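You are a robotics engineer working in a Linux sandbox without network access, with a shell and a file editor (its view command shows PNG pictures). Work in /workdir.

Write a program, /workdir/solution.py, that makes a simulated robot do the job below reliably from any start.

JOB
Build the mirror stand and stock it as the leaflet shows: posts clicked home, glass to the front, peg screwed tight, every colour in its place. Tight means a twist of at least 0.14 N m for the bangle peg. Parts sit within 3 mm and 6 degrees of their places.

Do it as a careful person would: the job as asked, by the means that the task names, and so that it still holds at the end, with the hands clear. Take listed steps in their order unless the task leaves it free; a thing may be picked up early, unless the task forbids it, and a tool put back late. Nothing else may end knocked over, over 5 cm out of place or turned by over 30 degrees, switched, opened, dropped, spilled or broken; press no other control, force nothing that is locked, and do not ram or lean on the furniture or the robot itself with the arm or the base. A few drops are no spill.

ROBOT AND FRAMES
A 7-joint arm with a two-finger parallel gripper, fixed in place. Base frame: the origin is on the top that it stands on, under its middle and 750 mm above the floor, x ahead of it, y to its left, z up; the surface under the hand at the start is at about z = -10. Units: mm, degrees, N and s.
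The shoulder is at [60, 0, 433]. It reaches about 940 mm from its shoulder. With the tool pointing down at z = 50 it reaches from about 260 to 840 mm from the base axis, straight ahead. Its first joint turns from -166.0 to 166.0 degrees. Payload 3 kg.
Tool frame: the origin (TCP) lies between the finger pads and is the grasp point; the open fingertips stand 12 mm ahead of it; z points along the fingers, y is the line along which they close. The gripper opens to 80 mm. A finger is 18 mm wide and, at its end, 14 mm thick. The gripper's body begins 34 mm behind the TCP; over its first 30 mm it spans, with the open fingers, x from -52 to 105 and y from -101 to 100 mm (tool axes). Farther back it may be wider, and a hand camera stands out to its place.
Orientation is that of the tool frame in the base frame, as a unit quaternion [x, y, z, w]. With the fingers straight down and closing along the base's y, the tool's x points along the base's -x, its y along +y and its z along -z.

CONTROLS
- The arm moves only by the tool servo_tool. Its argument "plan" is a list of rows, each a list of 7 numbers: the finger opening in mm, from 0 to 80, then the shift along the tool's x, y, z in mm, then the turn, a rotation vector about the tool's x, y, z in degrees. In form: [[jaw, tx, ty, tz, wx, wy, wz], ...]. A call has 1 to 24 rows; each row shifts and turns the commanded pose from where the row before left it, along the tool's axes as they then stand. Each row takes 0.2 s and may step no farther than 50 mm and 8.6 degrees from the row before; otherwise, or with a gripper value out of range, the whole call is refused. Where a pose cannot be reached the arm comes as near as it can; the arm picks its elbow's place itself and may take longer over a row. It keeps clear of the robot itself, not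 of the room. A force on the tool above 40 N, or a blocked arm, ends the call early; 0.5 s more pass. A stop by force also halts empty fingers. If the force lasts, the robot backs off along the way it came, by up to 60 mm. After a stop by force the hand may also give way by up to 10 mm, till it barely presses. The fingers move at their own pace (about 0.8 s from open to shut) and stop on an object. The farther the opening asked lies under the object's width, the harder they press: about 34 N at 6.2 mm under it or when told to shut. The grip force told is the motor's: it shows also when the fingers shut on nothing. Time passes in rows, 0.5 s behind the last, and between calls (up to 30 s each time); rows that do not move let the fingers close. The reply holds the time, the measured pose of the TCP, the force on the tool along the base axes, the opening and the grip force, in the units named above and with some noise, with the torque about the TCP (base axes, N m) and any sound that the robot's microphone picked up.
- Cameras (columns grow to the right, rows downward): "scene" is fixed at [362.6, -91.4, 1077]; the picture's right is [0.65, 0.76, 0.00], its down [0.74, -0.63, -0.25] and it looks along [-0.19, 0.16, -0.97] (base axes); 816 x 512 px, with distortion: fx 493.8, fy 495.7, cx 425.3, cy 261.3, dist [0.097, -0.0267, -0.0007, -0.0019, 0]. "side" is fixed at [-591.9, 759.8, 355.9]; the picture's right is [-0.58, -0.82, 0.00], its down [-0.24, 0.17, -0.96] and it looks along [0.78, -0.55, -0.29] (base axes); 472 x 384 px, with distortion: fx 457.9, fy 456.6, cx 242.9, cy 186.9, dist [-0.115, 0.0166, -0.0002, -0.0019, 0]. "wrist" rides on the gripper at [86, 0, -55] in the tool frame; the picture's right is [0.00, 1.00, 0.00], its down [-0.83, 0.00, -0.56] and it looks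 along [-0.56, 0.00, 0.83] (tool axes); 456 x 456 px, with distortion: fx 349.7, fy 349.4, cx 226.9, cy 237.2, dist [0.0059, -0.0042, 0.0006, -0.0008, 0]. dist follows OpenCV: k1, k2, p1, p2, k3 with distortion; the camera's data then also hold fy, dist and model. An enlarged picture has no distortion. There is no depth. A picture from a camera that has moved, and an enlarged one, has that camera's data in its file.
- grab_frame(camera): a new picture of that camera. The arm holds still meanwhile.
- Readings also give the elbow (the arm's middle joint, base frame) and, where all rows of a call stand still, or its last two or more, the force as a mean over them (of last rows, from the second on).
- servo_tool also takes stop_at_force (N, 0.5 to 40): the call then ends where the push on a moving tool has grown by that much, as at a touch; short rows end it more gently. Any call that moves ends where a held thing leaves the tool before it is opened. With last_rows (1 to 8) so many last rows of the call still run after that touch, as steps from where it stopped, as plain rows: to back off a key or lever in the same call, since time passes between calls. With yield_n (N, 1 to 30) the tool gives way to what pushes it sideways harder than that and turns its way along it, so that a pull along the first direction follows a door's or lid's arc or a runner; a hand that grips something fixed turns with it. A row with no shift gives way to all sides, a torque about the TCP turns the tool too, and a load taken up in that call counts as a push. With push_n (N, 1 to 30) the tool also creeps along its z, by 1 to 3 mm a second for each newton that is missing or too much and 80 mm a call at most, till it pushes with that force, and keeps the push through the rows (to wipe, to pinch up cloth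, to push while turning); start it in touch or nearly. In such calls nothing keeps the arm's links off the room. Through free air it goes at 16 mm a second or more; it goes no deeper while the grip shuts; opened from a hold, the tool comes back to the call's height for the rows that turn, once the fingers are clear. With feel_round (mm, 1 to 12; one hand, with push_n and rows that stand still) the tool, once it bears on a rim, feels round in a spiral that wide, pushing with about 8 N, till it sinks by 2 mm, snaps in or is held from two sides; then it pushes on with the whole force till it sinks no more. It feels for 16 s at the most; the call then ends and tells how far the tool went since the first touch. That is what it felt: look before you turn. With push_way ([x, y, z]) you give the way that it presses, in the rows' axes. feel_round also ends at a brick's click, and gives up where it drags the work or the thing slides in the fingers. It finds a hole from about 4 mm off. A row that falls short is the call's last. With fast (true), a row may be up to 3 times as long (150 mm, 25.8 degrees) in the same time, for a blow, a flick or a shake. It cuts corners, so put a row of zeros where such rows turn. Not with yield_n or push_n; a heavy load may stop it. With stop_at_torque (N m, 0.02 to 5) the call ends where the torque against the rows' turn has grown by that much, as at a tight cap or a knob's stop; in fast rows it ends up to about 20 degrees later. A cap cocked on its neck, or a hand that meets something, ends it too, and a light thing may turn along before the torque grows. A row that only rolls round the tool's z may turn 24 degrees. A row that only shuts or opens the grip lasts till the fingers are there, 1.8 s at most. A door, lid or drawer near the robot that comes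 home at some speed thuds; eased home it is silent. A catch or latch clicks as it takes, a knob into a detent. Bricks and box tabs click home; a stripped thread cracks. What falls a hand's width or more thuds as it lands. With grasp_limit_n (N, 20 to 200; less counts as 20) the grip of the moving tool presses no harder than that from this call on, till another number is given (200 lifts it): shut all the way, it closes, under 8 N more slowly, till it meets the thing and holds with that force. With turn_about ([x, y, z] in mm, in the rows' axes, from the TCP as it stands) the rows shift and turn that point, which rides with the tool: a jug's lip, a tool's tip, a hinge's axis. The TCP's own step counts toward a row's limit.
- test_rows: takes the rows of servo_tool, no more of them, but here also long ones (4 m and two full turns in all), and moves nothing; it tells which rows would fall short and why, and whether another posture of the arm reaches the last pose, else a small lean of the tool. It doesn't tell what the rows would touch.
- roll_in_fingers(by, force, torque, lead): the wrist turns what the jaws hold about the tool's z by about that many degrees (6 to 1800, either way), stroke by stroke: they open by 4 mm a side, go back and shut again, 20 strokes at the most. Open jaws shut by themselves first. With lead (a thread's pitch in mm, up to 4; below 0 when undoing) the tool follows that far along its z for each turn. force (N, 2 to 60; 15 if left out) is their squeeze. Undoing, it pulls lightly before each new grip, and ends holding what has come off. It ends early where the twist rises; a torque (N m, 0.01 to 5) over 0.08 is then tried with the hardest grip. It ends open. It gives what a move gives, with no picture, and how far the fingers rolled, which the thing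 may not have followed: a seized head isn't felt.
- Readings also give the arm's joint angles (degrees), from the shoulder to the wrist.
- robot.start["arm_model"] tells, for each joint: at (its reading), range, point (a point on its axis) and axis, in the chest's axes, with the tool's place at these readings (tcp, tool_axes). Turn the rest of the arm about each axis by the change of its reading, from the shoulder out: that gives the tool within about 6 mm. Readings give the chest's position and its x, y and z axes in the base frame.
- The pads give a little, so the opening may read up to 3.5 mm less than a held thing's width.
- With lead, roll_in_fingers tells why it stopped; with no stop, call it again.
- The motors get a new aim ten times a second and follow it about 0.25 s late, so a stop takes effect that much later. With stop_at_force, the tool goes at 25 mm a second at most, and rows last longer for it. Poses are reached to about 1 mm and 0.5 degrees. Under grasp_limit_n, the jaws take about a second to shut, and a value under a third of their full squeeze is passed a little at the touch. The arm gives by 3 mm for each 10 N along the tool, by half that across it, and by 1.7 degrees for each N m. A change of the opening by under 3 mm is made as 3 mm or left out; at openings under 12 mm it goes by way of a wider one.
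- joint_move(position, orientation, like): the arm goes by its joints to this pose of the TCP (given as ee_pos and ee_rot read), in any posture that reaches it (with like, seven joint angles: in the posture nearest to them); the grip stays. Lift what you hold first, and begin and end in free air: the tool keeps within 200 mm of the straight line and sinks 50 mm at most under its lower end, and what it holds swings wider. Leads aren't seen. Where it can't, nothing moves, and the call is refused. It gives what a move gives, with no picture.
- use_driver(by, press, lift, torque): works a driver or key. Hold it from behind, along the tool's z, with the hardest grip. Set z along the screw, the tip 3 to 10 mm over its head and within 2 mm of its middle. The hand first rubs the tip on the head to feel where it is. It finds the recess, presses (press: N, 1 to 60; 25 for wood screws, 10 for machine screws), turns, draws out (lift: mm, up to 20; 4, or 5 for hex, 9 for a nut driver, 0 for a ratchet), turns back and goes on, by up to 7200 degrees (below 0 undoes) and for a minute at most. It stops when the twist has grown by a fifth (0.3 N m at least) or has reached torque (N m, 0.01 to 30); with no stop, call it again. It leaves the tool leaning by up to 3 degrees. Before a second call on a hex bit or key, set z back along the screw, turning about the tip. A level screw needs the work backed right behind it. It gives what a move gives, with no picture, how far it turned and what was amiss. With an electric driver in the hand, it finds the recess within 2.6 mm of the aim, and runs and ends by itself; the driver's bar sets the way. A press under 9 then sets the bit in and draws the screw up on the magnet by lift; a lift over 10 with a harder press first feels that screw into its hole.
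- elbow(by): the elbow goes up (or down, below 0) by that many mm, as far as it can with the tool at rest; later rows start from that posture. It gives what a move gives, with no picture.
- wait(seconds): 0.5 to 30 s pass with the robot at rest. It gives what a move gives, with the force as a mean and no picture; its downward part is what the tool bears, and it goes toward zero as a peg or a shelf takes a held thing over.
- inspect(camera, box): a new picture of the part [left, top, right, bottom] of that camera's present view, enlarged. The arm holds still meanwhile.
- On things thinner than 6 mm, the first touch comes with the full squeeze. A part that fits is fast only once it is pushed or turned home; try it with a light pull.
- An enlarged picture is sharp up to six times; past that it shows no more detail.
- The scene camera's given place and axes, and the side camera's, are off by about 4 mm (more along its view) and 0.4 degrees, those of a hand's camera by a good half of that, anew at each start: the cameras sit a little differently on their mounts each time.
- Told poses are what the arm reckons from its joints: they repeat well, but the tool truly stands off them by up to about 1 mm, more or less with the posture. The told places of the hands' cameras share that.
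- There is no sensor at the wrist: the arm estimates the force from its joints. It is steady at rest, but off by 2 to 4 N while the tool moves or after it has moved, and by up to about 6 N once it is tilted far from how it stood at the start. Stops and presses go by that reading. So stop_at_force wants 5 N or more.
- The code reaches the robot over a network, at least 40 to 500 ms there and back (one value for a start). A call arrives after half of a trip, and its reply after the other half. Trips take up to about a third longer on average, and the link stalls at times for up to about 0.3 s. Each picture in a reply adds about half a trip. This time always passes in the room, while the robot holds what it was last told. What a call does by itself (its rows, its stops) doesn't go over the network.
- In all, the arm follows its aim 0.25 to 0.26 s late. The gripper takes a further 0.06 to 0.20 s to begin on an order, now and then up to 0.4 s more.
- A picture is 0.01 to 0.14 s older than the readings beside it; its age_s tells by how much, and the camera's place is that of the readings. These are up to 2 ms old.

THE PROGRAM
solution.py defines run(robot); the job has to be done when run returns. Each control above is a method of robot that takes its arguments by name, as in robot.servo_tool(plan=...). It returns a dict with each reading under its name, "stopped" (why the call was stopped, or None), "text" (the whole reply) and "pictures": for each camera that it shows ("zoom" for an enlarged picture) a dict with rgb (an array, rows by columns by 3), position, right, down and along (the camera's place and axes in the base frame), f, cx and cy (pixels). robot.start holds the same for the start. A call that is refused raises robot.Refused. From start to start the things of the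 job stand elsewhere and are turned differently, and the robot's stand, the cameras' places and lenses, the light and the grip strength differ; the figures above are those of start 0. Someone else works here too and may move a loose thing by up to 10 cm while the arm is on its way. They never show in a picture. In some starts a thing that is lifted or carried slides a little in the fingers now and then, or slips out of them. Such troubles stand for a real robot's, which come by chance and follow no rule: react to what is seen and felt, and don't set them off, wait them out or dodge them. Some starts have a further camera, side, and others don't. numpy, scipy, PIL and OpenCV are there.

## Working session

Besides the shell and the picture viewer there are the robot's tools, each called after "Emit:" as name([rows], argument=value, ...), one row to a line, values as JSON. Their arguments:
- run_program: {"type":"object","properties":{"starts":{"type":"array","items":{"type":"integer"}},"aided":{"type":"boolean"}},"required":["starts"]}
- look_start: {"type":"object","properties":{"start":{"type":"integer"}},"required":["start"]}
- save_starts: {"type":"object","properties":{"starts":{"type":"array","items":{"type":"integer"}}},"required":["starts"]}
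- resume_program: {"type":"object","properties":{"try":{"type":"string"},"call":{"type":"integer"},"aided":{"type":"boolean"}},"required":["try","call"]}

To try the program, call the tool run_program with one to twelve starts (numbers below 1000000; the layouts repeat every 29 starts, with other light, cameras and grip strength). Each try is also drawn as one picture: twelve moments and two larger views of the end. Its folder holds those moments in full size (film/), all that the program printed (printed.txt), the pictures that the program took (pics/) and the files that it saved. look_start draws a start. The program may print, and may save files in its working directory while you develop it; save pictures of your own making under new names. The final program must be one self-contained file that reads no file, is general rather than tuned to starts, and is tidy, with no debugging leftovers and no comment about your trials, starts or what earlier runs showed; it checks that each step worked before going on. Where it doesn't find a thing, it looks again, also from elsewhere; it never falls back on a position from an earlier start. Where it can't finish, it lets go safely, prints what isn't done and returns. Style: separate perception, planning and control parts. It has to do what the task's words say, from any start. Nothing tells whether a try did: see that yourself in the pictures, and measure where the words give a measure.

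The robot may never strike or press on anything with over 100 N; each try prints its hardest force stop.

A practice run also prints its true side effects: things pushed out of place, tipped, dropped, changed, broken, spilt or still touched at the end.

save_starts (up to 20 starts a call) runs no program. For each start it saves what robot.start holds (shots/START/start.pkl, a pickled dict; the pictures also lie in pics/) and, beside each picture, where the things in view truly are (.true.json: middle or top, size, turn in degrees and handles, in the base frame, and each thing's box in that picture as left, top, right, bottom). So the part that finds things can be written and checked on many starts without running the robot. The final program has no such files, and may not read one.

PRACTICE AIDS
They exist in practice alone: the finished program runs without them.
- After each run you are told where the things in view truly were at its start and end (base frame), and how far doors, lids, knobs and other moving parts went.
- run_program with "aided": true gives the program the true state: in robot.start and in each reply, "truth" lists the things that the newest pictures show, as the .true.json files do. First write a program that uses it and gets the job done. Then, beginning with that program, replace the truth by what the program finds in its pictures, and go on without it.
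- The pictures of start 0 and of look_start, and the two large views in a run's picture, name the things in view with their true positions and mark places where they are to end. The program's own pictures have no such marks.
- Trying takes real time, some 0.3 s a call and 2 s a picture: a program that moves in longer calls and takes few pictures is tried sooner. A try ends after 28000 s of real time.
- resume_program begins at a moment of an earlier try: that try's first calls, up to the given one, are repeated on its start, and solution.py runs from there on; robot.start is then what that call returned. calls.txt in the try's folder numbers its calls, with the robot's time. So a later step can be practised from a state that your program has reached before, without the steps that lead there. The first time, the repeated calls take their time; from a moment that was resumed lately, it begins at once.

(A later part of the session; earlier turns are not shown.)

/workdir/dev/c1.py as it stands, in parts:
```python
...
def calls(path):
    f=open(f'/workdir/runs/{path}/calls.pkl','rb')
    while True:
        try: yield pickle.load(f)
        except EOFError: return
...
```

```bash
cd /workdir/dev; cat parts/54_slide.py parts/60_control.py
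```

```text
TIPTOE, PLAY = 2.5, 6.0  # pushing fingertips stay this high over the floor, and start this far from the thing
SLIDE_LENGTHS = (21, 30, 45, 65, 85, 105, 130, 160)


class Slide:
    """A level shift of the thing at a pose by the fingers; pushed at a point off its middle, it trails and turns."""

    def __init__(self, T, by, at=np.zeros(3), aside=0.0, length=1.0):
        self.T, self.by, self.at = T, by, at
        self.curve = -aside / (aside ** 2 + length ** 2 / 12)
        self.opening = 0.0 if aside or length < 150 else 40.0
        self.station, self.play = None, np.zeros(3)  # where the hand starts, and how far it goes before it pushes

    def motion(self, share=1.0):
        angle = np.degrees(np.arctan(np.sinh(share * norm(self.by) * self.curve)))
        return pose(*self.at + share * self.by, angle) @ pose(*-self.at)


def tiptoes(point, opening, yaws, way=np.zeros(3)):
    """The tool poses at which the fingertips are as low as a point, and over it or, going along a way, up to it."""
    tools = []
    for grasp in grasps([(0, 0, 0, 0)], yaws, (0, 10, 20, 27, 37, 47), opening):
        corners = finger_boxes(opening).at(grasp.T).corners()
        lowest = corners[:, 2].min()
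        corners = corners[corners[:, 2] < lowest + (21 if way.any() else 0.01)]
        lead = corners[corners @ way > (corners @ way).max() - 0.5].mean(0)
        tools.append(shifted(grasp.T, point - (*lead[:2], lowest)))
    return np.array(tools)


def plan_reach(world, tools, opening, by=np.zeros(3), fixed=Boxes()):
    """The best station at one of the tool poses from which the hand can go on past fixed boxes, or None."""
    obstacles, hand = world.obstacles(), PALM + finger_boxes(opening)
    near, fixed = ((boxes + STAND).within(tools[0, :3, 3], 500) for boxes in (obstacles, fixed))
    palm = np.minimum(box_clearance(PALM, tools, near, 15.0), swept_clearance(PALM, tools, by, fixed, 15.0))
    k = np.flatnonzero(palm > 5)
    k = k[np.minimum(box_clearance(hand, tools[k], near), swept_clearance(hand, tools[k], by, fixed)) > 1.9]
    ways = free_ways(tools[k], hand, Boxes(), near + fixed.at(pose(*-by)))
    k, ways = k[~np.isnan(ways[:, 0])], ways[~np.isnan(ways[:, 0])]
    if not len(k):
        return None
    q, cost = postures_through(tools[k], (ways * BACK, by, by + ways * BACK), obstacles)
    cost += 1.5 * ramp(palm[k], 15, 3) ** 2 + 2 * norm(tools[k, :2, 2]) + [world.mistrust(T) for T in tools[k]]
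    best = cost.argmin()
    return Station(None, tools[k[best]], 0.0, opening, ways[best], q[best], cost[best]) if cost[best] < np.inf else None


def plan_press(world, point):
    """The best station at which the shut fingers are just over a point, or None."""
    return plan_reach(world, tiptoes(point + TIPTOE * UP, 0.0, ALL_ROUND), 0.0)


def sort_out(world, T):
    """The boxes that go along when the thing at a pose slides, and those that stay."""
    boxes = world.obstacles()
    with world.supposing(T, pose(0.01)):
        moves = abs(world.obstacles().T - boxes.T).max((1, 2)) > 1e-3
    return boxes[moves], boxes[~moves]


def slides_freely(world, slide):
    moving, fixed = sort_out(world, slide.T)
    gaps = box_clearance(moving, [raised(slide.motion(t), 2.5) for t in np.linspace(0, 1.1, 9)], fixed + STAND, 3.0)
    return gaps.min() > min(1, gaps[0] - 0.3)


def plan_hand(world, slide):
    """Finds a slide its station: a tray is gripped by an empty stand, all else is pushed.  Tells whether there is one."""
    (moving, fixed), way = sort_out(world, slide.T), unit(slide.by)
    for tray, stands, width, z in ((world.parts_tray, POST_STANDS, 30, 16), (world.stock_tray, BRUSH_STANDS.values(), 22, 24)):
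        if slide.T is tray:
            tools = [tray @ pose(*xy) @ g.T for xy in stands for g in grasps([(0, 0, z, 0)], QUARTERS, LEANS, width)]
            slide.station = plan_reach(world, np.array(tools), width + 12.0, slide.by, fixed)
            return slide.station is not None
    for yaws in (HALVES,) if slide.opening else (QUARTERS, ALL_ROUND):
        tools = tiptoes(slide.at - PLAY * way, slide.opening, yaw_of(pose(*way), 3) + np.array(yaws), way)
        slide.station, slide.play = plan_reach(world, tools, slide.opening, slide.by + PLAY * way, fixed), PLAY * way
        if slide.station is not None:
            return True
    return False


def plan_board_slide(world):
    """How to push the board back a little by the rack's pocket, if it is too near the robot for the hand; else None."""
    board = world.board
    if norm((board[:3, 3] - SHOULDER)[:2]) < 315 and apart(board, world.room)[0] < 5:
        for length, x in ((37, 0), (28, 0), (37, -78), (18, 0)):
            at = apply(board, (x - 5, RACK_POCKET[1] + 18, TIPTOE - POCKET_DEPTH))
            slide = Slide(board, length * board[:3, 1], at, -x, 2 * norm(np.array(BOARD_HALF)))
            if slides_freely(world, slide) and plan_hand(world, slide):
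                return slide
    return None


def tray_slides(tray, length):
    return [Slide(tray, length * pose(yaw=a)[:3, 0]) for a in range(0, 360, 20)]


def part_slides(world, part, length):
    """Pushes near the ends of a low part's long sides and, but for brushes, at their middle; it may lever round a corner."""
    corners = part.kind.shape.boxes.at(part.T).corners() - part.middle
    axis = part.T[:3, 2 if part.T[2, 2] < 0.5 else 0]
    for yaw in QUARTERS if np.ptp(corners[:, 2]) < 50 else ():
        way, across = pose(yaw=yaw + yaw_of(pose(*axis), 3))[:3, :2].T
        half = np.ptp(corners @ across) / 2
        for aside in (half - 20, 20 - half) * int(half > 55) + (0,) * (not part.kind.round or part.kind.height < 100):
            near = corners[corners @ across * aside >= 0.5 * aside ** 2]
            at = part.middle + (near @ way).min() * way + aside * across
            at[2] = world.floor(at[None] - 14 * way)[0] + TIPTOE
            slides = [Slide(part.T, length * way, at, aside, 2 * half * lever) for lever in (1, 0.7, 0.1)]
            yield next((slide for slide in slides if slides_freely(world, slide)), slides[0])


def freeing_slides(world, part, gives, trays):
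    """Slides of a part or a tray after which the hand can take the part; short ones come first."""
    def cost_after(slide, share=1.0):
        with world.supposing(slide.T, slide.motion(share)):
            safe = slide.T is not part.T or world.over_table([part.middle])[0]
            return plan_transfer(world, part, part.T, None, gives)[0][0] if safe else np.inf

    for length in SLIDE_LENGTHS:
        slides = sum((tray_slides(tray, length) for tray in trays), list(part_slides(world, part, length)))
        options = [(cost_after(slide), slide) for slide in slides if slides_freely(world, slide)]
        for cost, slide in sorted(options, key=first):
            if cost < np.inf and cost_after(slide, max(0.6, 1 - 12 / length)) < np.inf and plan_hand(world, slide):
                yield slide


def plan_freeing(world, part):
    """The next slide that helps the hand to get at a part; a tray may have to make way first.  None if none does."""
    gives = giving_stations(world, part, world.seat(part), part.kind.grasps)
    tray = min(world.parts_tray, world.stock_tray, key=lambda T: apart(T, part.T)[0])
    if not gives or any(T is part.T for T in world.riders(tray)):
        return next(freeing_slides(world, part, gives, [tray]), None) if gives else None
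    with world.without([tray]):
        hinders = plan_transfer(world, part, part.T, None, gives)[0][0] < np.inf
        wishes = list(itertools.islice(freeing_slides(world, part, gives, []), 6))
    for slide in freeing_slides(world, part, gives, [tray] * int(hinders)):
        return slide
    for length in SLIDE_LENGTHS:
        for slide in tray_slides(tray, length):
            with world.supposing(tray, slide.motion(1 - 8 / length)):
                helps = any(slides_freely(world, wish) for wish in wishes) and any(freeing_slides(world, part, gives, []))
            if helps and slides_freely(world, slide) and plan_hand(world, slide):
                return slide
    return None


def plan_aside(world, part, away_from):
    """How to take a part and lay it down well away from a point: (take, give, seat, part), or None."""
    kind = part.kind
    takes = stations(world, part, present_seat(world, part, part.T), kind.grasps, True)
    yaws = (0,) if kind.round and not kind.stand else range(0, 360, 60)
    rests = free_places(world, part, [pose(yaw=a) @ kind.attitudes[0] for a in yaws], part.T) if takes else []
    rests = [rest for rest in rests if norm(apply(rest.T, kind.middle) - away_from) > 190 and rest.T[2, 3] < world.table + 20]
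    for rest in rests[:18]:
        cost, take, give = cheapest_pair(takes, stations(world, part, rest, related(kind, takes), False))
        if cost < 3 * DETOUR:
            return take, give, rest, part
    return None


def plan_clearing(world, part, helps):
    """A move that takes a loose neighbour of a part out of the way, if that helps; else None."""
    points = part.kind.shape.boxes.at(part.T).corners()
    gaps = {other: other.kind.shape.boxes.at(other.T).distance(points).min()
            for other in world.parts.values() if other is not part and not other.placed and other.kind.attitudes}
    near = [other for other in sorted(gaps, key=gaps.get) if gaps[other] < 125]
    with world.without([other.T for other in near]):
        if not near or not helps():
            return None
    for other in near[::-1]:
        with world.without([kept.T for kept in near if kept is not other]):
            if helps():
                near.remove(other)
    return next(filter(None, (plan_aside(world, other, part.middle) for other in near)), None)


def plan_step(world, parts):
    """What to do next for a step's open parts: a move (take, give, seat, part), a slide, or None.

    The first part that is easy to move goes first, else the least hard; if none can be moved, room is made.
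    """
    plans = []
    for part in parts:
        plans.append((*plan_move(world, part), part))
        if plans[-1][0] < DETOUR + 1:
            break
    cost, *move = min(plans, key=first)
    ways = (lambda part: plan_clearing(world, part, lambda: plan_move(world, part)[0] < np.inf),
            lambda part: plan_freeing(world, part),
            lambda part: plan_clearing(world, part, lambda: plan_freeing(world, part)))
    return move if cost < np.inf else next(filter(None, (way(part) for way in ways for part in parts)), None)


# ======================================================================= control


class Setback(Exception):
    """A step did not work out; the job may try it again."""


class Moved(Setback):
    """A thing is not where the plan has it."""


class Arm:
    """The robot's controls in terms of poses, with its latest readings."""

    def __init__(self, robot):
        self.robot, self.reading = robot, robot.start
        self.lenses = robot.start["pictures"]
        self.jaw = 80.0
        self.calibration, self.cast = Calibration(), None
        self.sounds = ""
        self.aim = self.told  # the commanded pose, from which the rows go on

    def call(self, control, **arguments):
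        try:
            reply = getattr(self.robot, control)(**arguments)
        except self.robot.Refused as refusal:
            raise Setback(f"{control} was refused: {refusal}") from refusal
        if "ee_pos" in reply:
            self.reading = reply
        self.sounds += str(reply.get("heard", ""))
        return reply

    @property
    def told(self):
        T = pose(*self.reading["ee_pos"])
        T[:3, :3] = Rotation.from_quat(self.reading["ee_rot"]).as_matrix()
        return T

    @property
    def tool(self):
        return self.calibration.correction(self.joints) @ self.told

    @property
    def joints(self):
        return np.array(self.reading["joint angles"], float)

    @property
    def width(self):
        return self.reading["grip_width"]

    @property
    def force(self):
        return np.array(self.reading.get("mean force", self.reading["force"]), float)

    def rows(self, poses):
        steps = [inv(a) @ b for a, b in zip(poses, poses[1:])]
        return [[float(v) for v in (self.jaw, *S[:3, 3], *rotvec(S))] for S in steps]

    def reaches(self, poses):
        """Whether the tool can be led through the poses from the present posture."""
        some = np.array(poses)[np.linspace(0, len(poses) - 1, min(len(poses), 24)).astype(int)]
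        some = inv(self.calibration.correction(self.joints)) @ some
        reply = self.call("test_rows", plan=self.rows([self.aim, *some]))
        return "row" not in str(reply.get("would fall short", ""))

    def move(self, *poses, step=40.0, settle=0, **options):
        """Moves the tool in straight lines, after some rows at rest; tells whether something stopped it."""
        points = [self.aim] * (1 + settle)
        for goal in inv(self.calibration.correction(self.joints)) @ np.array(poses):
            n = 1 + int(max(np.divide(apart(points[-1], goal), (step, 8.0))))
            points += [blend(points[-1], goal, k / n) for k in range(1, n + 1)]
        for k in range(0, len(points) - 1, 24):
            part = points[k:k + 25]
            stopped = self.call("servo_tool", plan=self.rows(part), **options)["stopped"]
            self.aim = part[-1]
            if stopped:
                passed = [blend(a, b, t) for a, b in zip(part, part[1:]) for t in np.linspace(0, 1, 200 // len(part))]
                self.aim = min(passed, key=lambda T: np.hypot(*apart(T, self.told)))
            if "measured" in str(stopped) or max(np.divide(apart(self.aim, self.told), (5.0, 1.5))) > 1:
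                log('offset', self.told[:3, 3] - self.aim[:3, 3], rotvec(inv(self.aim) @ self.told))
                self.aim = self.told
            self.aim = shifted(self.aim, (self.told - self.aim)[:3, 3] / 2)  # half of a miss is taken to be lasting
            if stopped:
                return True
        return False

    def nudge(self, by, **options):
        return self.move(shifted(self.calibration.correction(self.joints) @ self.aim, by), **options)

    def set_jaw(self, opening, **options):
        self.jaw = float(opening)
        self.call("servo_tool", plan=[[self.jaw, 0, 0, 0, 0, 0, 0]] * 3, **options)

    def take_posture(self, q):
        """Goes to a posture by the joints; tells whether the robot agreed to."""
        T = arm_frames(q)[0, 7]
        try:
            reply = self.call("joint_move", position=T[:3, 3].tolist(),
                              orientation=Rotation.from_matrix(T[:3, :3]).as_quat().tolist(), like=q.tolist())
        except Setback:
            return False
        self.aim = self.told
        if reply["stopped"]:
            raise Setback("the arm was stopped on its way")
        return True

    def swing(self, path):
        """Goes along a straight joint path by the joints, in shorter swings where the robot refuses."""
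        if self.take_posture(path[-1]):
            return
        if len(path) < 3:
            self.follow(path)
        else:
            self.swing(path[:len(path) // 2 + 1])
            self.swing(path[len(path) // 2:])

    def follow(self, path):
        """Leads the tool along a joint path."""
        tools = arm_frames(path + self.calibration.bias)[:, 7]
        marks = [0]
        for k in range(1, len(path) - 1):
            if max(np.divide(apart(tools[marks[-1]], tools[k + 1]), (44, 8))) > 1:
                marks.append(k)
        if self.move(*tools[marks[1:] + [-1]], step=48.0):
            raise Setback("the arm was stopped on its way")

    def look(self, points, margin=8.0):
        """An enlarged wrist picture of some points and a margin round them."""
        lens = self.lenses["wrist"]
        size = lens["rgb"].shape[0]
        p = apply(inv(self.tool @ self.calibration.camera), points)
        depth = np.maximum(p[:, 2:], 20)
        uv, pad = (lens["cx"], lens["cy"]) + lens["f"] * p[:, :2] / depth, lens["f"] * margin / depth
        low, high = np.clip((uv - pad).min(0), 0, size), np.clip((uv + pad).max(0), 0, size)
        side = int(np.clip((high - low).max(), size / 5, size))
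        left, top = (int(v) for v in np.clip((low + high - side) / 2, 0, size - side))
        reply = self.call("inspect", camera="wrist", box=[left, top, left + side, top + side])
        view = View(reply["pictures"]["zoom"], self.joints, self.cast)
        self.calibration.place(view)
        view.blinds = finger_boxes(self.width).grown(0.5).at(view.tool) + STAND + TRUNK
        return view

    def overview(self, camera):
        """A camera's whole view."""
        height, width = self.lenses[camera]["rgb"].shape[:2]
        return View(self.call("inspect", camera=camera, box=[0, 0, width, height])["pictures"]["zoom"])
```

```bash
cd /workdir/dev; cat parts/62_eyes.py; cat dev.py; cat ev.sh lg.sh c1.py dr.sh
```

```text
class Scout:
    """Moves the arm about in free air and keeps the world up to date with what the cameras show."""

    def __init__(self, arm, world):
        self.arm, self.world = arm, world
        self.load = Boxes()  # what the hand holds, in the tool's frame
        self.target = None  # where the tool was last sent

    def travel(self, q, onward=()):
        """Brings the tool to where a posture has it, with the arm so that it can go on to the further poses."""
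        arm, world = self.arm, self.world
        hand = PALM + finger_boxes(max(arm.jaw, arm.width))
        ends = [arm_frames(q)[0, 7], *onward]
        self.target, planned = ends[-1], solve_joints(ends[-1][None], q)[0]
        for by_joints in (False, True):
            path = plan_path(world, arm.joints, q, hand, self.load)
            if path is None:
                keep('nopath', world=world, a=arm.joints, b=q, hand=hand, load=self.load)
                raise Setback("there is no free way for the arm")
            tools = [*arm_frames(path[::2])[:, 7], *ends]
            if by_joints:
                for leg, roomy in legs(world, path, hand + self.load):
                    (arm.swing if roomy else arm.follow)(leg)
            elif comes_through(world, arm.joints, tools, planned) and arm.reaches(tools):
                arm.follow(path)
                if comes_through(world, arm.joints, ends, planned):
                    return
        log('by joints', q, arm.joints)
        if apart(arm.told, ends[0])[0] > 8 or (onward and not arm.reaches(onward)):
            raise Setback("the arm does not reach there")

    def look_round(self, points, distance, count, margin, slant=25.0, ignore=()):
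        """Pictures of some points from several sides."""
        views = []
        for _ in range(count):
            q = plan_view(self.world, self.arm.joints, points, distance, [v.T for v in views], slant, self.load, ignore)
            if q is not None:
                self.travel(q)
                if self.arm.jaw < 80 and not len(self.load.T):
                    self.arm.set_jaw(80)
                views.append(self.arm.look(points, margin))
                views[-1].blinds += self.load.at(views[-1].tool)
        if not views:
            raise Setback("there is no place to look from")
        return views

    def withdraw(self):
        """Takes the hand up and clear of everything."""
        return self.world.board is None or bool(self.look_over(self.world.board[:3, 3], 1))

    def find_layout(self):
        """Finds the board and the trays roughly, with the arm held high at one heading after another."""
        arm, world = self.arm, self.world
        arm.move(raised(arm.tool, max(0.0, 400 - arm.tool[2, 3])))
        table = TableMap()
        side = np.sign(arm.tool[1, 3]) or 1
        for heading in (85, 30, -30, -85, 0):
            arm.take_posture(np.array([side * heading, -20, 0, 120, 0, 102, 0.0]))
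            for camera in ("scene", "wrist"):
                table.add(arm.overview(camera))
            poses, shown = table.layout()
            log('layout', shown)
            if shown > 0.7:
                break
        if shown < 0.4:
            raise Setback("the board and the trays are not to be seen")
        world.board, world.parts_tray, world.stock_tray = poses
        world.room = world.board.copy()

    def measure_board(self):
        """Finds the board exactly, and calibrates the arm and its camera on it."""
        arm, world = self.arm, self.world
        points = apply(world.board, [(x, y, 0) for x in (-170, 0, 170) for y in (-75, 0, 75)])
        for distance in (300, 360):
            views = self.look_round(points, distance, 6, 25)
            fingers = [arm.look(apply(arm.tool, [(0, side * 45, 2)]), 24) for side in (-1, 1)]
            for view in fingers:
                view.blinds = Boxes()
            keep('calibration', views=views, fingers=fingers, board=world.board)
            calibration, world.board = calibrate(views, fingers, world.board)
            if calibration is not None:
                break
        else:
            raise Setback("the board does not show clearly")
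        arm.calibration, arm.cast = calibration, np.median([view.white[1:] for view in views], 0)
        for view in views:
            calibration.place(view)
        log('board', world.board[:3, 3], yaw_of(world.board))
        world.room = world.board.copy()
        for tray in (world.parts_tray, world.stock_tray):
            tray[2, 3] = world.table + TRAY_FLOOR
        return views

    def look_over(self, centre, count=3):
        """Wide pictures of the table round a point."""
        points = disc_grid(160, 110) + (*centre[:2], self.world.table + 36)
        return self.look_round(points, 400, count, 150, 20)

    def measure_tray(self, rough, shape):
        views = []
        for _ in range(2):
            views += self.look_over(rough[:3, 3])
            score, tray = locate_tray(views, shape, rough)
            log('tray', score)
            if score > LIKELY:
                return tray, views
        raise Setback("a tray does not show clearly")

    def measure_leaflet(self, views):
        """Finds the leaflet; as long as it is not found, all the room where it may stand is avoided."""
        world = self.world
        points = apply(world.board @ LEAFLET_PLACE, [(x, -40, z) for x in (0, 125, 250) for z in (40, 120)])
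        for _ in range(2):
            views += self.look_round(points, 400, 1, 200, 45)
            score, leaflet = locate_leaflet(views, world)
            log('leaflet', score)
            if score > SURE:
                world.leaflet = leaflet
                return

    def survey(self):
        """Finds the board, the leaflet, the trays and the parts that show plainly."""
        world = self.world
        self.find_layout()
        views = self.measure_board()
        self.measure_leaflet(views)
        world.stock_tray, stock_views = self.measure_tray(world.stock_tray, STOCK_TRAY)
        world.parts_tray, parts_views = self.measure_tray(world.parts_tray, PARTS_TRAY)
        views += stock_views + parts_views
        keep('survey', views=views, world=world)
        for part in world.parts.values():
            part.last_place = (world.parts_tray if part.kind in (POST, MIRROR, RAIL, PEG) else world.stock_tray)[:3, 3]
            self.spot(part, views, part.last_place, SURE)
        return True

    def spot(self, part, views, centre, least, radius=330):
        """Takes a part's pose from the views if it shows well enough; gives the best sighting anyway."""
        score, T = locate(views, self.world, part, centre, radius)
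        log('spot', part.name, score, None if T is None else np.array([apply(T, part.kind.middle), T[:3, 2]]).ravel())
        if score > least:
            part.T = T
        return score, T

    def review(self, views):
        """Brings the trays and the loose parts that some views show up to date."""
        world = self.world
        for tray, shape in ((world.parts_tray, PARTS_TRAY), (world.stock_tray, STOCK_TRAY)):
            score, T = locate_tray(views, shape, tray, 110)
            if score > LIKELY and apart(T, tray)[0] > 3:
                log('tray moved', score, *apart(T, tray))
                tray[:] = T
        for part in world.parts.values():
            if part.T is not None and not part.placed:
                part.last_place, part.T = part.middle, relocate(views, world, part)

    def find_lost(self):
        """Searches for every part whose place is not known: round where it was last, then all over the table."""
        world = self.world
        stops = apply(world.board, [(0, 0, 0), (330, 60, 0), (500, -150, 0), (0, -220, 0), (-500, -150, 0), (-330, 60, 0)])
        while lost := [part for part in world.parts.values() if part.T is None]:
            part = lost[0]
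            centres = [part.last_place] + sorted(stops, key=lambda stop: norm(stop - part.last_place))
            for least, centre in itertools.product((SURE, LIKELY), centres):
                views = self.look_over(centre)
                keep('search', views=views, world=world, name=part.name)
                self.review(views)
                score, T = self.spot(part, views, centre, SURE)
                if part.T is None and score > 0.3:
                    views += self.look_round(part.kind.shape.boxes.at(T).corners(), 260, 2, 45)
                    self.spot(part, views, apply(T, part.kind.middle), least, 100)
                for other in lost[1:]:
                    if other.T is None:
                        self.spot(other, views, centre, SURE)
                if part.T is not None:
                    break
            else:
                raise Setback(f"the {part.name} is not to be found")

    def track_board(self, part):
        """Brings the board's pose up to date by a look at a part's seat, from elsewhere if it does not show."""
        world, boxes = self.world, part.kind.shape.boxes
        points = apply(world.seat(part).T, boxes.corners() * (1, 1, 0))
        view = self.arm.look(points, 70)
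        blinds = world.loose_on_board() + (Boxes() if part.T is None else boxes.at(part.T))
        board, score = fit_board([view], world, (blinds + self.load.at(view.tool)).grown(1.0), points.mean(0))
        log('board', score, board[:3, 3] - world.board[:3, 3], yaw_of(inv(world.board) @ board))
        keep('seat', view=view, T=board, T0=world.board, blinds=blinds, shape=world.assembly())
        if score > 0.45:
            world.move_board(board)
        else:
            self.find_board()

    def find_board(self):
        """Brings the board's pose up to date by wide views, even if it has slid far."""
        world = self.world
        views = self.look_round(BOARD.boxes.at(world.board).corners(), 340, 3, 110)
        board, score = fit_board(views, world, world.loose_on_board().grown(1.0), world.board[:3, 3], 120, 36)
        log('board again', score, board[:3, 3] - world.board[:3, 3], yaw_of(inv(world.board) @ board))
        if score > 0.4:
            world.move_board(board)

    def check(self, part, seat=None):
        """Looks at a part from where the hand is and takes its pose from that; tells whether it is there."""
        view = self.arm.look(part.kind.shape.boxes.at(part.T).corners())
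        T = fit_closely(view, part, self.world.obstacles(part).grown(-0.5), seat)
        if T is None:
            part.missed_at.append(part.middle)
            part.lose()
        part.T = T
        return T is not None

    def inspect_work(self):
        """Looks at the board from several sides; a part that is not in its place any more counts as lost."""
        world = self.world
        placed = [part for part in world.parts.values() if part.placed]
        views = self.look_round(np.array([part.middle for part in placed]), 340, 3, 70, 35, placed)
        board, score = fit_board(views, world, world.loose_on_board().grown(1.0), world.board[:3, 3])
        if score > 0.4:
            world.move_board(board)
        keep('final', views=views, world=world)
        for part in placed:
            if part.kind not in (POST, PEG, RACK, HOLDER) and relocate(views, world, part, 0.3) is None:
                part.lose()
        return True
# ---- dev only
import pickle,time,os,sys,json
np.set_printoptions(precision=2,suppress=True,linewidth=200)
CFG=json.load(open('/workdir/dev/cfg.json'))
KEPT=[];STATE={'n':0,'truth':[]};T0=time.time()
def log(*a): print(f"[{STATE['n']}]",*[round(float(x),2) if isinstance(x,(float,np.floating)) else x for x in a])
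def plain(o):
    if isinstance(o,View): return dict(_v=1,told=o.told,tool=o.tool,joints=o.joints,T=o.T,f=o.f,centre=o.centre,png=cv2.imencode('.png',o.rgb.astype(np.uint8))[1],blinds=plain(o.blinds))
    if isinstance(o,Boxes): return dict(_b=1,T=o.T,half=o.half)
    if isinstance(o,Shape): return dict(_s=1,rows=o.edges.rows,boxes=plain(o.boxes))
    if isinstance(o,World): return dict(_w=1,f={k:v for k,v in o.__dict__.items() if k!='parts'},p={n:{k:v for k,v in p.__dict__.items() if k!='kind'} for n,p in o.parts.items()})
    if isinstance(o,(list,tuple)): return [plain(x) for x in o]
    return copy.deepcopy(o)
def keep(tag,**k):
    with open('kept.pkl','ab') as f: pickle.dump(dict(tag=tag,n=STATE['n'],truth=STATE['truth'],**{a:plain(b) for a,b in k.items()}),f)
def mark(job):
    if STATE.get('last')==STATE['n'] and not STATE.get('end'): raise KeyboardInterrupt
    STATE['last']=STATE['n']
    log('MARK',round(time.time()-T0),'s');keep('mark',world=job.world,mount=job.arm.calibration.__dict__,jaw=job.arm.jaw)
_call=Arm.call
def call(self,control,**k):
    STATE['n']+=1
    try: r=_call(self,control,**k)
    except Setback as e: STATE['n']-=1;log('refused',np.array(k.get('like',[])),self.joints,str(e)[24:120]);raise
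    with open('calls.pkl','ab') as f: pickle.dump((STATE['n'],control,k,{a:b for a,b in r.items() if a not in ('pictures','text')}),f)
    if r.get('truth') and 'job' in STATE:
        STATE['truth']=r['truth'];f=STATE['job'].fitter;held=f.part.name.replace('first','grooved').replace('second','grooved') if f.part else None
        if 'ee_pos' in r:
          near=sorted([t for t in r['truth'] if t['name']==held],key=lambda t:norm(np.array(t['centre'])-r['ee_pos']))
          if near and norm(np.array(near[0]['centre'])-r['ee_pos'])<110:
            c=apply(inv(self.told),near[0]['centre']);o=STATE.get('inhand')
            if o is None or o[0]!=held: STATE['inhand']=(held,c)
            elif norm(c-o[1])>2.6 and self.jaw==0: log('TRUE SLIDE',held,c-o[1]);STATE['inhand']=(held,c)
          if not held: STATE['inhand']=None
          for t in r['truth']:
            if 'post' in t['name']: continue
            o=STATE.setdefault('where',{}).get(t['name']);STATE['where'][t['name']]=None if t['name']==held else t['centre']
            if o is not None and t['name']!=held and norm(np.array(o)-t['centre'])>4: log('TRUE MOVE',t['name'],o,t['centre'],t['tilt'],'tcp',r['ee_pos'])
          if held: STATE.setdefault('where',{})[held]=None
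    extra={a:b for a,b in r.items() if not a.startswith('stopped in row') and a not in ('taken','stops so far','every row is in reach') and 'joints allow' not in a and 'times; it' not in a and a not in ('stopped','text','clock','ee_pos','ee_rot','force','mean force','torque','grip_width','grip_force','joint angles','elbow','truth','pictures','chest position','chest axes')}
    if extra or (r['stopped'] and 'as much as' not in r['stopped']): log('  <',control,extra,r['stopped'] if r['stopped'] and 'as much as' not in r['stopped'] else '')
    return r
Arm.call=call
if CFG.get('aided'):
    SEEN={}
    _look=Arm.look
    def look(self,*a):
        v=_look(self,*a);SEEN.update({(t['name'],str(t['centre']) if 'post' in t['name'] else ''):t for t in STATE['truth']});return v
    Arm.look=look
    _survey=Scout.survey
    def survey(self): _survey(self);keep('truth',all=list(SEEN.values()));return True
    Scout.survey=survey
if 'run' in globals(): _run=run
else: _run=lambda robot: Job(robot).do()
_rec=Job.recover
def rec(self,s):
    _rec(self,s);STATE['sb']=STATE.get('sb',0)+(not isinstance(s,Moved))
    if STATE['sb']>=CFG.get('setbacks',4): raise KeyboardInterrupt
Job.recover=rec
_init=Job.__init__
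def init(self,robot):
    _init(self,robot);STATE['job']=self
    if CFG.get('resume'):
        path,n=CFG['resume'];STATE['n']=n
        f=open(f'/workdir/runs/{path}/kept.pkl','rb')
        while True:
            d=pickle.load(f)
            if d['tag']=='mark' and d['n']==n: break
        self.world.__dict__.update(d['world']['f'])
        for k,v in d['world']['p'].items(): self.world.parts[k].__dict__.update(v)
        for p in self.world.parts.values():
            if p.placed: p.T=self.world.seat(p).T
        self.arm.calibration.__dict__,self.arm.jaw=d['mount'],d['jaw']
        import glob
        self.arm.lenses={c:json.load(open(f'/workdir/runs/{CFG.get("first",path)}/pics/000_{c}.json'))|{'rgb':cv2.imread(f'/workdir/runs/{CFG.get("first",path)}/pics/000_{c}.png')} for c in ('wrist','scene')}
        Scout.survey=lambda self:True;self.world.room=self.world.room.copy()
Job.__init__=init
def run(robot):
    try: _run(robot)
    except (Setback,KeyboardInterrupt) as e: print('ENDED',e)
    except Exception: import traceback;print('CRASH',traceback.format_exc())
    STATE['end']=1
    job=STATE['job'];mark(job)
    if job.world.board is not None: np.save('board.npy',job.world.board)
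    print(' '*2600);print('open:',[n for n,p in job.world.parts.items() if not p.placed][:3],round(time.time()-T0),'s')
if CFG.get('script'): exec(open('/workdir/dev/'+CFG['script']).read())
r=$1; shift
for s in "$@"; do echo "--- $s"; sed 's/  */ /g' /workdir/runs/${r}_start$s/printed.txt | grep -E "Setback|Stopping|TRUE|placed .* False|ENDED|CRASH|Error|refused|again|moved|slid|home|<" | grep -v "snap\|torque grew" | sed 's/(the readings.*//; s/; the commanded pose.*//' | cut -c1-${W:-150}; done
sed 's/  */ /g' /workdir/runs/${1}_start$2/printed.txt | awk -F'[][]' -v a=$3 -v b=$4 '{if($1=="" && $2!="")n=$2+0} n>=a && n<=b && NF>0' | grep -v "^ *$" | grep -v "${X:-MARK}" | sed 's/(the readings.*//; s/; the commanded pose.*//' | cut -c1-${W:-190}
import sys,pickle,numpy as np
np.set_printoptions(precision=1,suppress=True,linewidth=200)
def calls(path):
    f=open(f'/workdir/runs/{path}/calls.pkl','rb')
    while True:
        try: yield pickle.load(f)
        except EOFError: return
if __name__=='__main__':
    a,b=int(sys.argv[3]),int(sys.argv[4])
    for n,c,k,r in calls(f'{sys.argv[1]}_start{sys.argv[2]}'):
        if a<=n<=b and 'ee_pos' in r: print(n,c[:7],len(k.get('plan',[])),{x:y for x,y in k.items() if x not in('plan','position','orientation','like','box','camera')} or '',r.get('clock'),r['ee_pos'],r['force'],r['grip_width'],np.array(r['joint angles']) if len(sys.argv)>5 else '',str(r['stopped'] or '')[:70],r.get('heard',''))
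cd /workdir/dev; python3 build.py; export OMP_NUM_THREADS=1 OPENBLAS_NUM_THREADS=1
echo "$@" | xargs -n ${N:-1} -P 2 python3 drop.py 2>&1
```

```bash
cd /workdir/dev; for s in 19 0 4 28; do echo "-- $s"; grep -n "slid" ../runs/038_start$s/printed.txt | head -1; n=$(grep "slid" ../runs/038_start$s/printed.txt | head -1 | sed 's/^\[\([0-9]*\)\].*/\1/'); python3 c1.py 038 $s $((n-26)) $((n+1)) | sed 's/servo_t//; s/{.stop_at_force.: \([0-9]*\)}/f\1/' | cut -c1-150; done 2>&1 | head -125
```

```text
-- 19
38:[83] slid [29.91 29.11  4.74] [26.63 25.69  0.  ] [4.32 4.17 0.  ] [-7.3 -8.3  8.2] 40.0
57  8 f9 122.1 [208.9, 184.2, 43.7] [0.5, -0.5, -0.3] 40.0   
58  1  123.1 [210.8, 184.1, 51.0] [0.7, -0.9, -0.6] 40.0   
59  1  124.0 [210.8, 184.3, 47.9] [-0.1, 0.3, -0.1] 40.0   
60  1  124.9 [209.8, 183.5, 45.5] [1.2, 0.4, -0.3] 40.0   
61  9 f9 127.4 [203.6, 177.4, 21.7] [0.7, 0.3, 2.8] 40.0   
62  3  128.8 [203.5, 177.4, 21.8] [0.7, 0.4, 2.8] 40.0   
63  2 f20 129.9 [205.6, 179.3, 21.2] [1.2, 0.4, 1.5] 40.0   
64  2 f20 131.1 [207.7, 181.1, 20.9] [0.7, 0.9, 1.5] 40.0   
65  2 f20 132.2 [209.5, 183.9, 21.0] [0.3, 0.5, 0.8] 40.0   
66  2 f20 133.3 [210.8, 184.2, 20.7] [-1.6, -2.8, 1.7] 40.1   
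67  2 f20 134.4 [211.6, 184.8, 21.3] [-5.7, -5.9, 5.5] 40.0   
68  2 f20 135.6 [213.5, 186.9, 22.5] [-5.5, -4.9, 5.9] 40.0   
69  2 f20 136.7 [214.7, 188.2, 23.0] [-10.3, -7.1, 12.3] 40.0   
70  2 f20 137.8 [215.9, 189.4, 23.0] [-9.8, -10.1, 11.2] 39.9   
71  2 f20 138.9 [218.2, 191.5, 23.1] [-8.9, -9.1, 10.7] 39.9   
72  2 f20 140.2 [219.0, 192.7, 23.5] [1.8, 0.7, 0.0] 40.0  stopped in row 2: the force on the tool passed its limit at 40 N (the  
73  2 f20 141.4 [219.9, 193.4, 23.6] [-1.2, -0.8, 2.0] 40.0   
74  2 f20 142.5 [220.5, 194.3, 23.9] [-4.0, -4.8, 2.6] 40.0   
75  2 f20 143.7 [222.0, 195.8, 24.6] [-9.3, -6.1, 10.2] 39.9   
76  2 f20 144.8 [224.6, 197.9, 25.4] [-10.0, -6.9, 12.8] 39.9   
77  2 f20 145.9 [225.7, 198.7, 25.5] [-10.9, -10.0, 14.9] 39.9   
78  2 f20 147.1 [227.8, 201.2, 25.5] [-11.5, -9.1, 12.8] 39.9   
79  2 f20 148.2 [229.6, 202.7, 25.5] [-11.5, -10.9, 15.2] 39.9   
80  2 f20 149.4 [230.5, 203.2, 24.7] [0.6, 0.6, 2.1] 40.0  stopped in row 2: the force on the tool passed its limit at 72 N (the  
81  2 f20 150.6 [230.6, 204.1, 25.1] [-2.4, -4.2, 4.2] 39.8   
82  2 f20 151.7 [231.4, 204.8, 25.5] [-6.0, -6.2, 6.9] 39.9   
83  2 f20 152.8 [233.3, 206.4, 26.0] [-7.3, -8.3, 8.2] 40.0   
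84  3  154.1 [233.3, 206.4, 26.0] [-7.2, -8.4, 9.7] 40.0   
-- 0
37:[78] slid [32.35 26.28  2.65] [28.81 23.22  0.  ] [4.67 3.76 0.  ] [-0.3 -1.8 -0.6] 40.0
52 joint_m 0  114.5 [212.4, 194.2, 72.2] [-1.6, 0.7, 0.4] 80.0   
54  3  117.1 [212.5, 194.4, 72.3] [-1.2, 1.0, -0.3] 40.0   
55  8 f9 119.8 [203.3, 187.1, 38.4] [-0.6, -1.0, -0.1] 40.0   
56  1  121.0 [204.9, 187.4, 45.6] [-1.1, -1.3, -0.7] 40.0   
57  1  122.2 [203.9, 187.2, 42.5] [-0.4, -1.4, 0.9] 40.0   
58  1  123.5 [203.6, 186.9, 40.7] [-0.7, -1.5, 0.7] 40.0   
59  9 f9 126.3 [196.2, 181.7, 16.0] [-0.4, -0.3, 0.2] 40.0   
60  3  127.9 [196.1, 181.7, 16.1] [-0.4, -0.4, 0.2] 40.0   
61  2 f20 129.5 [199.1, 183.8, 15.9] [-1.8, -0.4, -0.2] 40.0   
62  2 f20 131.0 [201.3, 185.0, 16.0] [-1.6, -1.2, 0.1] 40.0   
63  2 f20 132.4 [203.4, 187.4, 15.9] [-1.6, -1.2, 0.7] 40.0   
64  2 f20 133.8 [204.3, 187.9, 15.6] [-5.3, -2.5, 1.9] 40.0   
65  2 f20 135.3 [205.3, 188.8, 16.0] [-9.0, -6.4, 4.2] 40.0   
66  2 f20 136.7 [206.7, 189.6, 16.8] [-11.8, -7.3, 6.9] 40.0   
67  2 f20 138.2 [209.5, 192.0, 17.6] [-10.5, -6.9, 7.8] 40.0   
68  2 f20 139.6 [211.2, 193.7, 17.9] [-11.3, -7.4, 9.7] 40.0   
69  2 f20 141.0 [213.7, 195.9, 17.8] [-11.3, -7.8, 8.2] 40.0   
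70  2 f20 142.4 [215.8, 196.8, 17.1] [-12.4, -8.5, 10.4] 40.0   
71  2 f20 143.9 [219.1, 199.4, 17.9] [-10.4, -9.2, 8.4] 40.0   
72  2 f20 145.4 [220.5, 200.7, 17.8] [-10.1, -9.3, 6.5] 40.0   
73  2 f20 146.8 [222.6, 202.5, 17.4] [-11.8, -9.8, 11.7] 40.0   
74  2 f20 148.5 [224.1, 203.8, 17.8] [0.0, -1.2, -0.2] 40.0  stopped in row 2: the force on the tool passed its limit at 40 N (the  
75  2 f20 150.0 [224.8, 204.8, 17.3] [-2.8, -4.5, 0.5] 40.0   
76  2 f20 151.4 [226.1, 205.6, 18.1] [-7.1, -6.5, 6.0] 40.0   
77  2 f20 152.8 [227.7, 207.0, 18.7] [-8.4, -8.6, 7.6] 40.0   
78  2 f20 154.5 [228.8, 207.6, 18.7] [-0.3, -1.8, -0.6] 40.0  stopped in row 2: the force on the tool passed its limit at 40 N (the  
79  3  156.2 [228.6, 207.4, 18.8] [-0.4, -1.9, -0.6] 40.0   
-- 4
34:[65] slid [14.32 17.61  2.86] [11.34 13.98  0.  ] [3.78 4.66 0.  ] [-8.7 -9.  12.6] 40.0
40  23  75.4 [-39.0, 418.5, 338.2] [1.1, 0.2, -0.4] 80.0   
43  11  79.4 [82.6, 420.4, 317.9] [-2.0, -0.7, 0.1] 80.0   
46  11  83.5 [-9.8, 341.9, 338.5] [0.3, 0.7, -1.0] 80.0   
49  14  103.9 [236.4, 197.1, 69.9] [-0.2, 1.1, 0.0] 80.0   
50  3  105.7 [236.2, 197.3, 70.1] [-0.1, 1.2, -0.4] 40.0   
51  8 f9 108.2 [221.9, 179.6, 41.1] [1.0, 2.2, 0.2] 40.0   
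52  1  109.3 [225.1, 183.6, 47.2] [-1.4, 0.6, -2.5] 40.0   
53  1  110.3 [223.4, 181.8, 44.8] [1.0, 1.8, -0.7] 40.0   
54  1  111.4 [222.5, 179.5, 42.6] [-0.1, 2.2, -1.2] 40.0   
55  9 f9 114.0 [212.2, 166.8, 22.6] [0.2, 2.9, -1.4] 40.0   
56  3  115.5 [212.2, 166.9, 22.7] [0.3, 2.9, -1.3] 40.0   
57  2 f20 116.7 [213.9, 169.7, 23.0] [-0.1, 0.2, -1.0] 40.0   
58  2 f20 118.0 [216.1, 171.5, 22.9] [-1.5, 0.0, -0.6] 40.0   
59  2 f20 119.2 [218.0, 174.0, 22.8] [-0.6, -0.4, -1.4] 40.0   
60  2 f20 120.5 [218.7, 175.4, 22.9] [-5.1, -3.1, 0.7] 39.8   
61  2 f20 121.7 [218.8, 175.7, 22.9] [-6.3, -7.3, 2.1] 40.2   
62  2 f20 123.0 [219.9, 176.9, 23.4] [-8.6, -9.6, 7.2] 40.0   
63  2 f20 124.2 [221.7, 178.5, 23.9] [-9.3, -9.5, 9.2] 39.8   
64  2 f20 125.5 [223.4, 180.8, 24.5] [-10.5, -12.3, 14.4] 40.0   
65  2 f20 126.7 [226.4, 184.8, 25.0] [-8.7, -9.0, 12.6] 40.0   
66  3  128.2 [226.4, 184.8, 25.0] [-8.6, -9.0, 12.3] 40.0   
-- 28
32:[76] slid [30.62 30.23  1.45] [26.14 26.19  0.  ] [4.24 4.25 0.  ] [-9.7 -9.   9.4] 40.0
50  3  121.9 [234.8, 214.2, 83.1] [-3.0, 0.7, 4.0] 40.0   
51  8 f9 124.4 [230.4, 209.5, 47.0] [-2.5, 2.1, 4.4] 40.0   
52  1  125.7 [230.2, 211.3, 53.8] [-2.8, 1.9, -0.9] 40.0   
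53  1  126.8 [230.9, 210.8, 51.5] [-2.6, 1.8, 0.2] 40.0   
54  1  127.9 [230.3, 210.1, 49.8] [-2.8, 2.6, 0.4] 40.0   
55  10 f9 130.9 [226.4, 207.5, 22.9] [-1.4, 2.2, 3.6] 40.0   
56  3  132.4 [226.5, 207.6, 23.0] [-1.1, 2.1, 3.7] 40.0   
57  2 f20 133.9 [227.7, 209.9, 22.8] [-1.8, 1.9, 3.6] 40.0   
58  2 f20 135.2 [230.2, 211.9, 22.6] [-1.5, -0.7, 3.1] 40.0   
59  2 f20 136.6 [232.9, 214.4, 22.6] [-2.9, -0.8, 2.2] 40.0   
60  2 f20 137.9 [232.8, 214.5, 22.5] [-8.3, -5.2, 4.1] 40.0   
61  2 f20 139.2 [233.9, 216.0, 23.3] [-8.5, -6.4, 3.4] 40.0   
62  2 f20 140.5 [236.3, 218.1, 24.4] [-10.3, -7.3, 6.1] 40.0   
63  2 f20 141.9 [237.5, 219.3, 24.4] [-11.2, -8.8, 8.8] 40.0   
64  2 f20 143.4 [239.1, 220.5, 23.9] [-2.7, -0.3, 3.4] 40.0  stopped in row 2: the force on the tool changed by as much as was aske 
65  2 f20 144.7 [239.5, 221.2, 22.8] [-6.4, -2.6, 4.6] 39.8   
66  2 f20 146.0 [239.5, 221.2, 22.8] [-8.5, -6.2, 6.1] 39.8   
67  2 f20 147.3 [243.1, 224.5, 24.0] [-10.0, -6.3, 7.4] 40.0   
68  2 f20 148.7 [244.7, 226.6, 24.2] [-10.0, -6.5, 9.0] 40.0   
69  2 f20 150.1 [246.6, 227.9, 23.9] [-10.9, -7.0, 8.6] 40.0   
70  2 f20 151.4 [249.1, 230.9, 24.4] [-9.8, -6.1, 7.9] 40.0   
71  2 f20 152.7 [251.0, 232.2, 24.4] [-11.9, -8.5, 8.4] 40.0   
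72  2 f20 154.3 [251.7, 233.6, 23.9] [-0.9, 0.1, 1.6] 40.0  stopped in row 2: the force on the tool changed by as much as was aske 
73  2 f20 155.7 [253.0, 234.4, 23.7] [-3.8, -3.0, 2.8] 39.8   
74  2 f20 157.1 [253.0, 234.4, 23.6] [-7.4, -7.5, 5.1] 40.0   
75  2 f20 158.4 [255.1, 236.4, 24.5] [-9.4, -7.3, 9.4] 40.0   
76  2 f20 159.8 [256.7, 238.2, 24.2] [-9.7, -9.0, 9.4] 40.0   
77  3  161.3 [256.7, 238.2, 24.2] [-9.3, -8.5, 8.4] 40.0   
```

```bash
cd /workdir/dev; grep -n "BOARD\|POCKET\|SOCKET\|STUD" parts/20_kit.py | cut -c1-200; grep -n "def finger_boxes" -A12 parts/*.py | cut -c1-200; grep -h "hardest" ../runs/03[0-9]_start*/*.txt | head -5; ls ../runs/038_start19
```

```text
58:BOARD_HALF, BOARD_THICKNESS = (170, 75), 21.0
60:STUD = (125, -25)
61:STUD_HEIGHT, STUD_COLLAR, STUD_PITCH, STUD_TURNS = 13.0, 1.5, 1.15, 3
62:HOLDER_POCKET = (-135, -22)
63:RACK_POCKET = (-32, -35)
65:POCKET_DEPTH = 11.0
66:SOCKETS = {"red lipstick": -49.5, "pink lipstick": -16.5, "orange lipstick": 16.5, "purple lipstick": 49.5}
67:SOCKET_DEPTH = 24.0
83:LEAFLET_PLACE = pose(0, 160, -BOARD_THICKNESS) @ turn(x=-30)  # about, in the board's frame
90:    holes = Edges.rectangle(68.3, 18.35, 0, hole=True).at(pose(*RACK_POCKET))
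91:    holes += Edges.rectangle(18.35, 40.3, 0, hole=True).at(pose(*HOLDER_POCKET))
96:    (x, y), z = RACK_POCKET, (-BOARD_THICKNESS, 0)
98:                        (x + 68.3, 170, -75, 75, *z), (-170, 170, -75, 75, -BOARD_THICKNESS, -POCKET_DEPTH))
99:    return Shape(edges + holes.at(pose(z=-CHAMFER)), boxes + Boxes.drum(4, 0, STUD_HEIGHT, *STUD))
143:    sockets = copies(Edges.rectangle(9.8, 9.8, 28 - CHAMFER, hole=True), [(x, 0) for x in SOCKETS.values()])
205:BOARD = board_shape()
342:         "brush holder": HOLDER, "lipstick rack": RACK, **dict.fromkeys(SOCKETS, LIPSTICK),
365:    "bangle peg": Seat(pose(*STUD, STUD_COLLAR), STUD_HEIGHT - STUD_COLLAR, threaded=True),
366:    "brush holder": Seat(pose(*HOLDER_POCKET, -POCKET_DEPTH), POCKET_DEPTH, 6),
367:    "lipstick rack": Seat(pose(*RACK_POCKET, -POCKET_DEPTH), POCKET_DEPTH, 9),
368:    **{name: Seat(pose(*RACK_POCKET) @ pose(x, 0, 28 - POCKET_DEPTH - SOCKET_DEPTH), SOCKET_DEPTH, 17)
369:       for name, x in SOCKETS.items()},
370:    **{name: Seat(pose(*xy, -POCKET_DEPTH), POCKET_DEPTH, 6) for name, xy in WELLS.items()},
371:    "bangle": Seat(pose(*STUD), 52, 12),
372:    **{name: Seat(pose(*HOLDER_POCKET) @ pose(0, y, 45 - POCKET_DEPTH - BRUSH_HOLE_DEPTH), BRUSH_HOLE_DEPTH, 26)
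375:         tuple(SOCKETS), ("yellow nail polish", "teal nail polish", "bangle"), tuple(BRUSH_HOLES))
408:        return self.board[2, 3] - BOARD_THICKNESS
427:        return (self.parts_tray, TRAY_HALF), (self.stock_tray, TRAY_HALF), (self.board, BOARD_HALF)
487:        return (ROOM.at(raised(self.room, self.table - self.room[2, 3])) + BOARD.boxes.at(self.board) + leaflet
493:        return Shape(sum((shape.edges.at(T) for shape, T in fixed), BOARD.edges),
494:                     sum((shape.boxes.at(T) for shape, T in fixed), BOARD.boxes))
parts/20_kit.py:223:def finger_boxes(opening, closed=None):
parts/20_kit.py-224-    """The fingers at an opening, or all that they sweep from there to a narrower one."""
parts/20_kit.py-225-    inner, outer = (opening if closed is None else closed) / 2, opening / 2
parts/20_kit.py-226-    spans = []
parts/20_kit.py-227-    for s in (-1, 1):
parts/20_kit.py-228-        spans += [(-6.5, 6.5, s * inner, s * (outer + 14), 9, 12), (-8.8, 8.8, s * inner, s * (outer + 14), -7, 9.5),
parts/20_kit.py-229-                  (-10, 10, s * (inner + 8), s * (outer + 21), -18, -7),
parts/20_kit.py-230-                  (-11, 11, s * (inner + 8), s * (outer + 28), -34, -18)]
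parts/20_kit.py-231-    return Boxes.spans(*spans)
parts/20_kit.py-232-
parts/20_kit.py-233-
parts/20_kit.py-234-DOWN = np.diag([-1.0, 1.0, -1.0, 1.0])
parts/20_kit.py-235-PAD_MIDDLE = 3.0  # the pads' two grooves cross this far ahead of the TCP
board.npy
calls.pkl
calls.txt
film
film.png
kept.pkl
pics
printed.txt
solution.py
```

```bash
cd /workdir/dev; cat > spikes.py <<'EOF'
import sys,glob,re,os,numpy as np
from c1 import calls
for d in sorted(glob.glob('/workdir/runs/*_start*')):
    name=os.path.basename(d)
    if name[:3]<sys.argv[1] or not os.path.exists(d+'/calls.pkl'): continue
    out=[]
    for n,c,k,r in calls(name):
        m=re.search(r'passed its limit at (\d+)',str(r.get('stopped')))
        if m: out.append(f"{n}:{m.group(1)}(f{k.get('stop_at_force')})")
    if out: print(name,' '.join(out))
EOF
python3 spikes.py 020
```

```text
025_start16 508:40(fNone)
029_start1 61:40(fNone)
030_start0 57:137(fNone)
030_start12 59:40(fNone)
030_start13 669:71(fNone)
030_start20 409:88(fNone) 418:46(f12.0) 426:43(f12.0) 434:42(f12.0)
030_start35 55:40(fNone)
030_start36 55:77(fNone)
032_start0 61:40(f28)
032_start28 57:40(f28)
032_start35 59:40(f28)
032_start36 63:40(f28)
038_start0 74:40(f20) 78:40(f20) 176:44(fNone) 181:61(fNone) 185:48(fNone) 190:54(fNone) 194:59(fNone) 198:48(fNone) 202:64(fNone) 210:48(fNone) 214:55(fNone) 218:55(fNone) 222:58(fNone) 227:55(fNone) 232:48(fNone) 236:49(fNone) 241:54(fNone) 245:50(fNone) 249:48(fNone) 253:56(fNone)
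038_start19 72:40(f20) 80:72(f20)
038_start25 75:40(f20) 80:40(f20)
038_start35 65:40(f20) 69:40(f20) 76:40(f20)
038_start36 71:40(f20) 76:40(f20)
```

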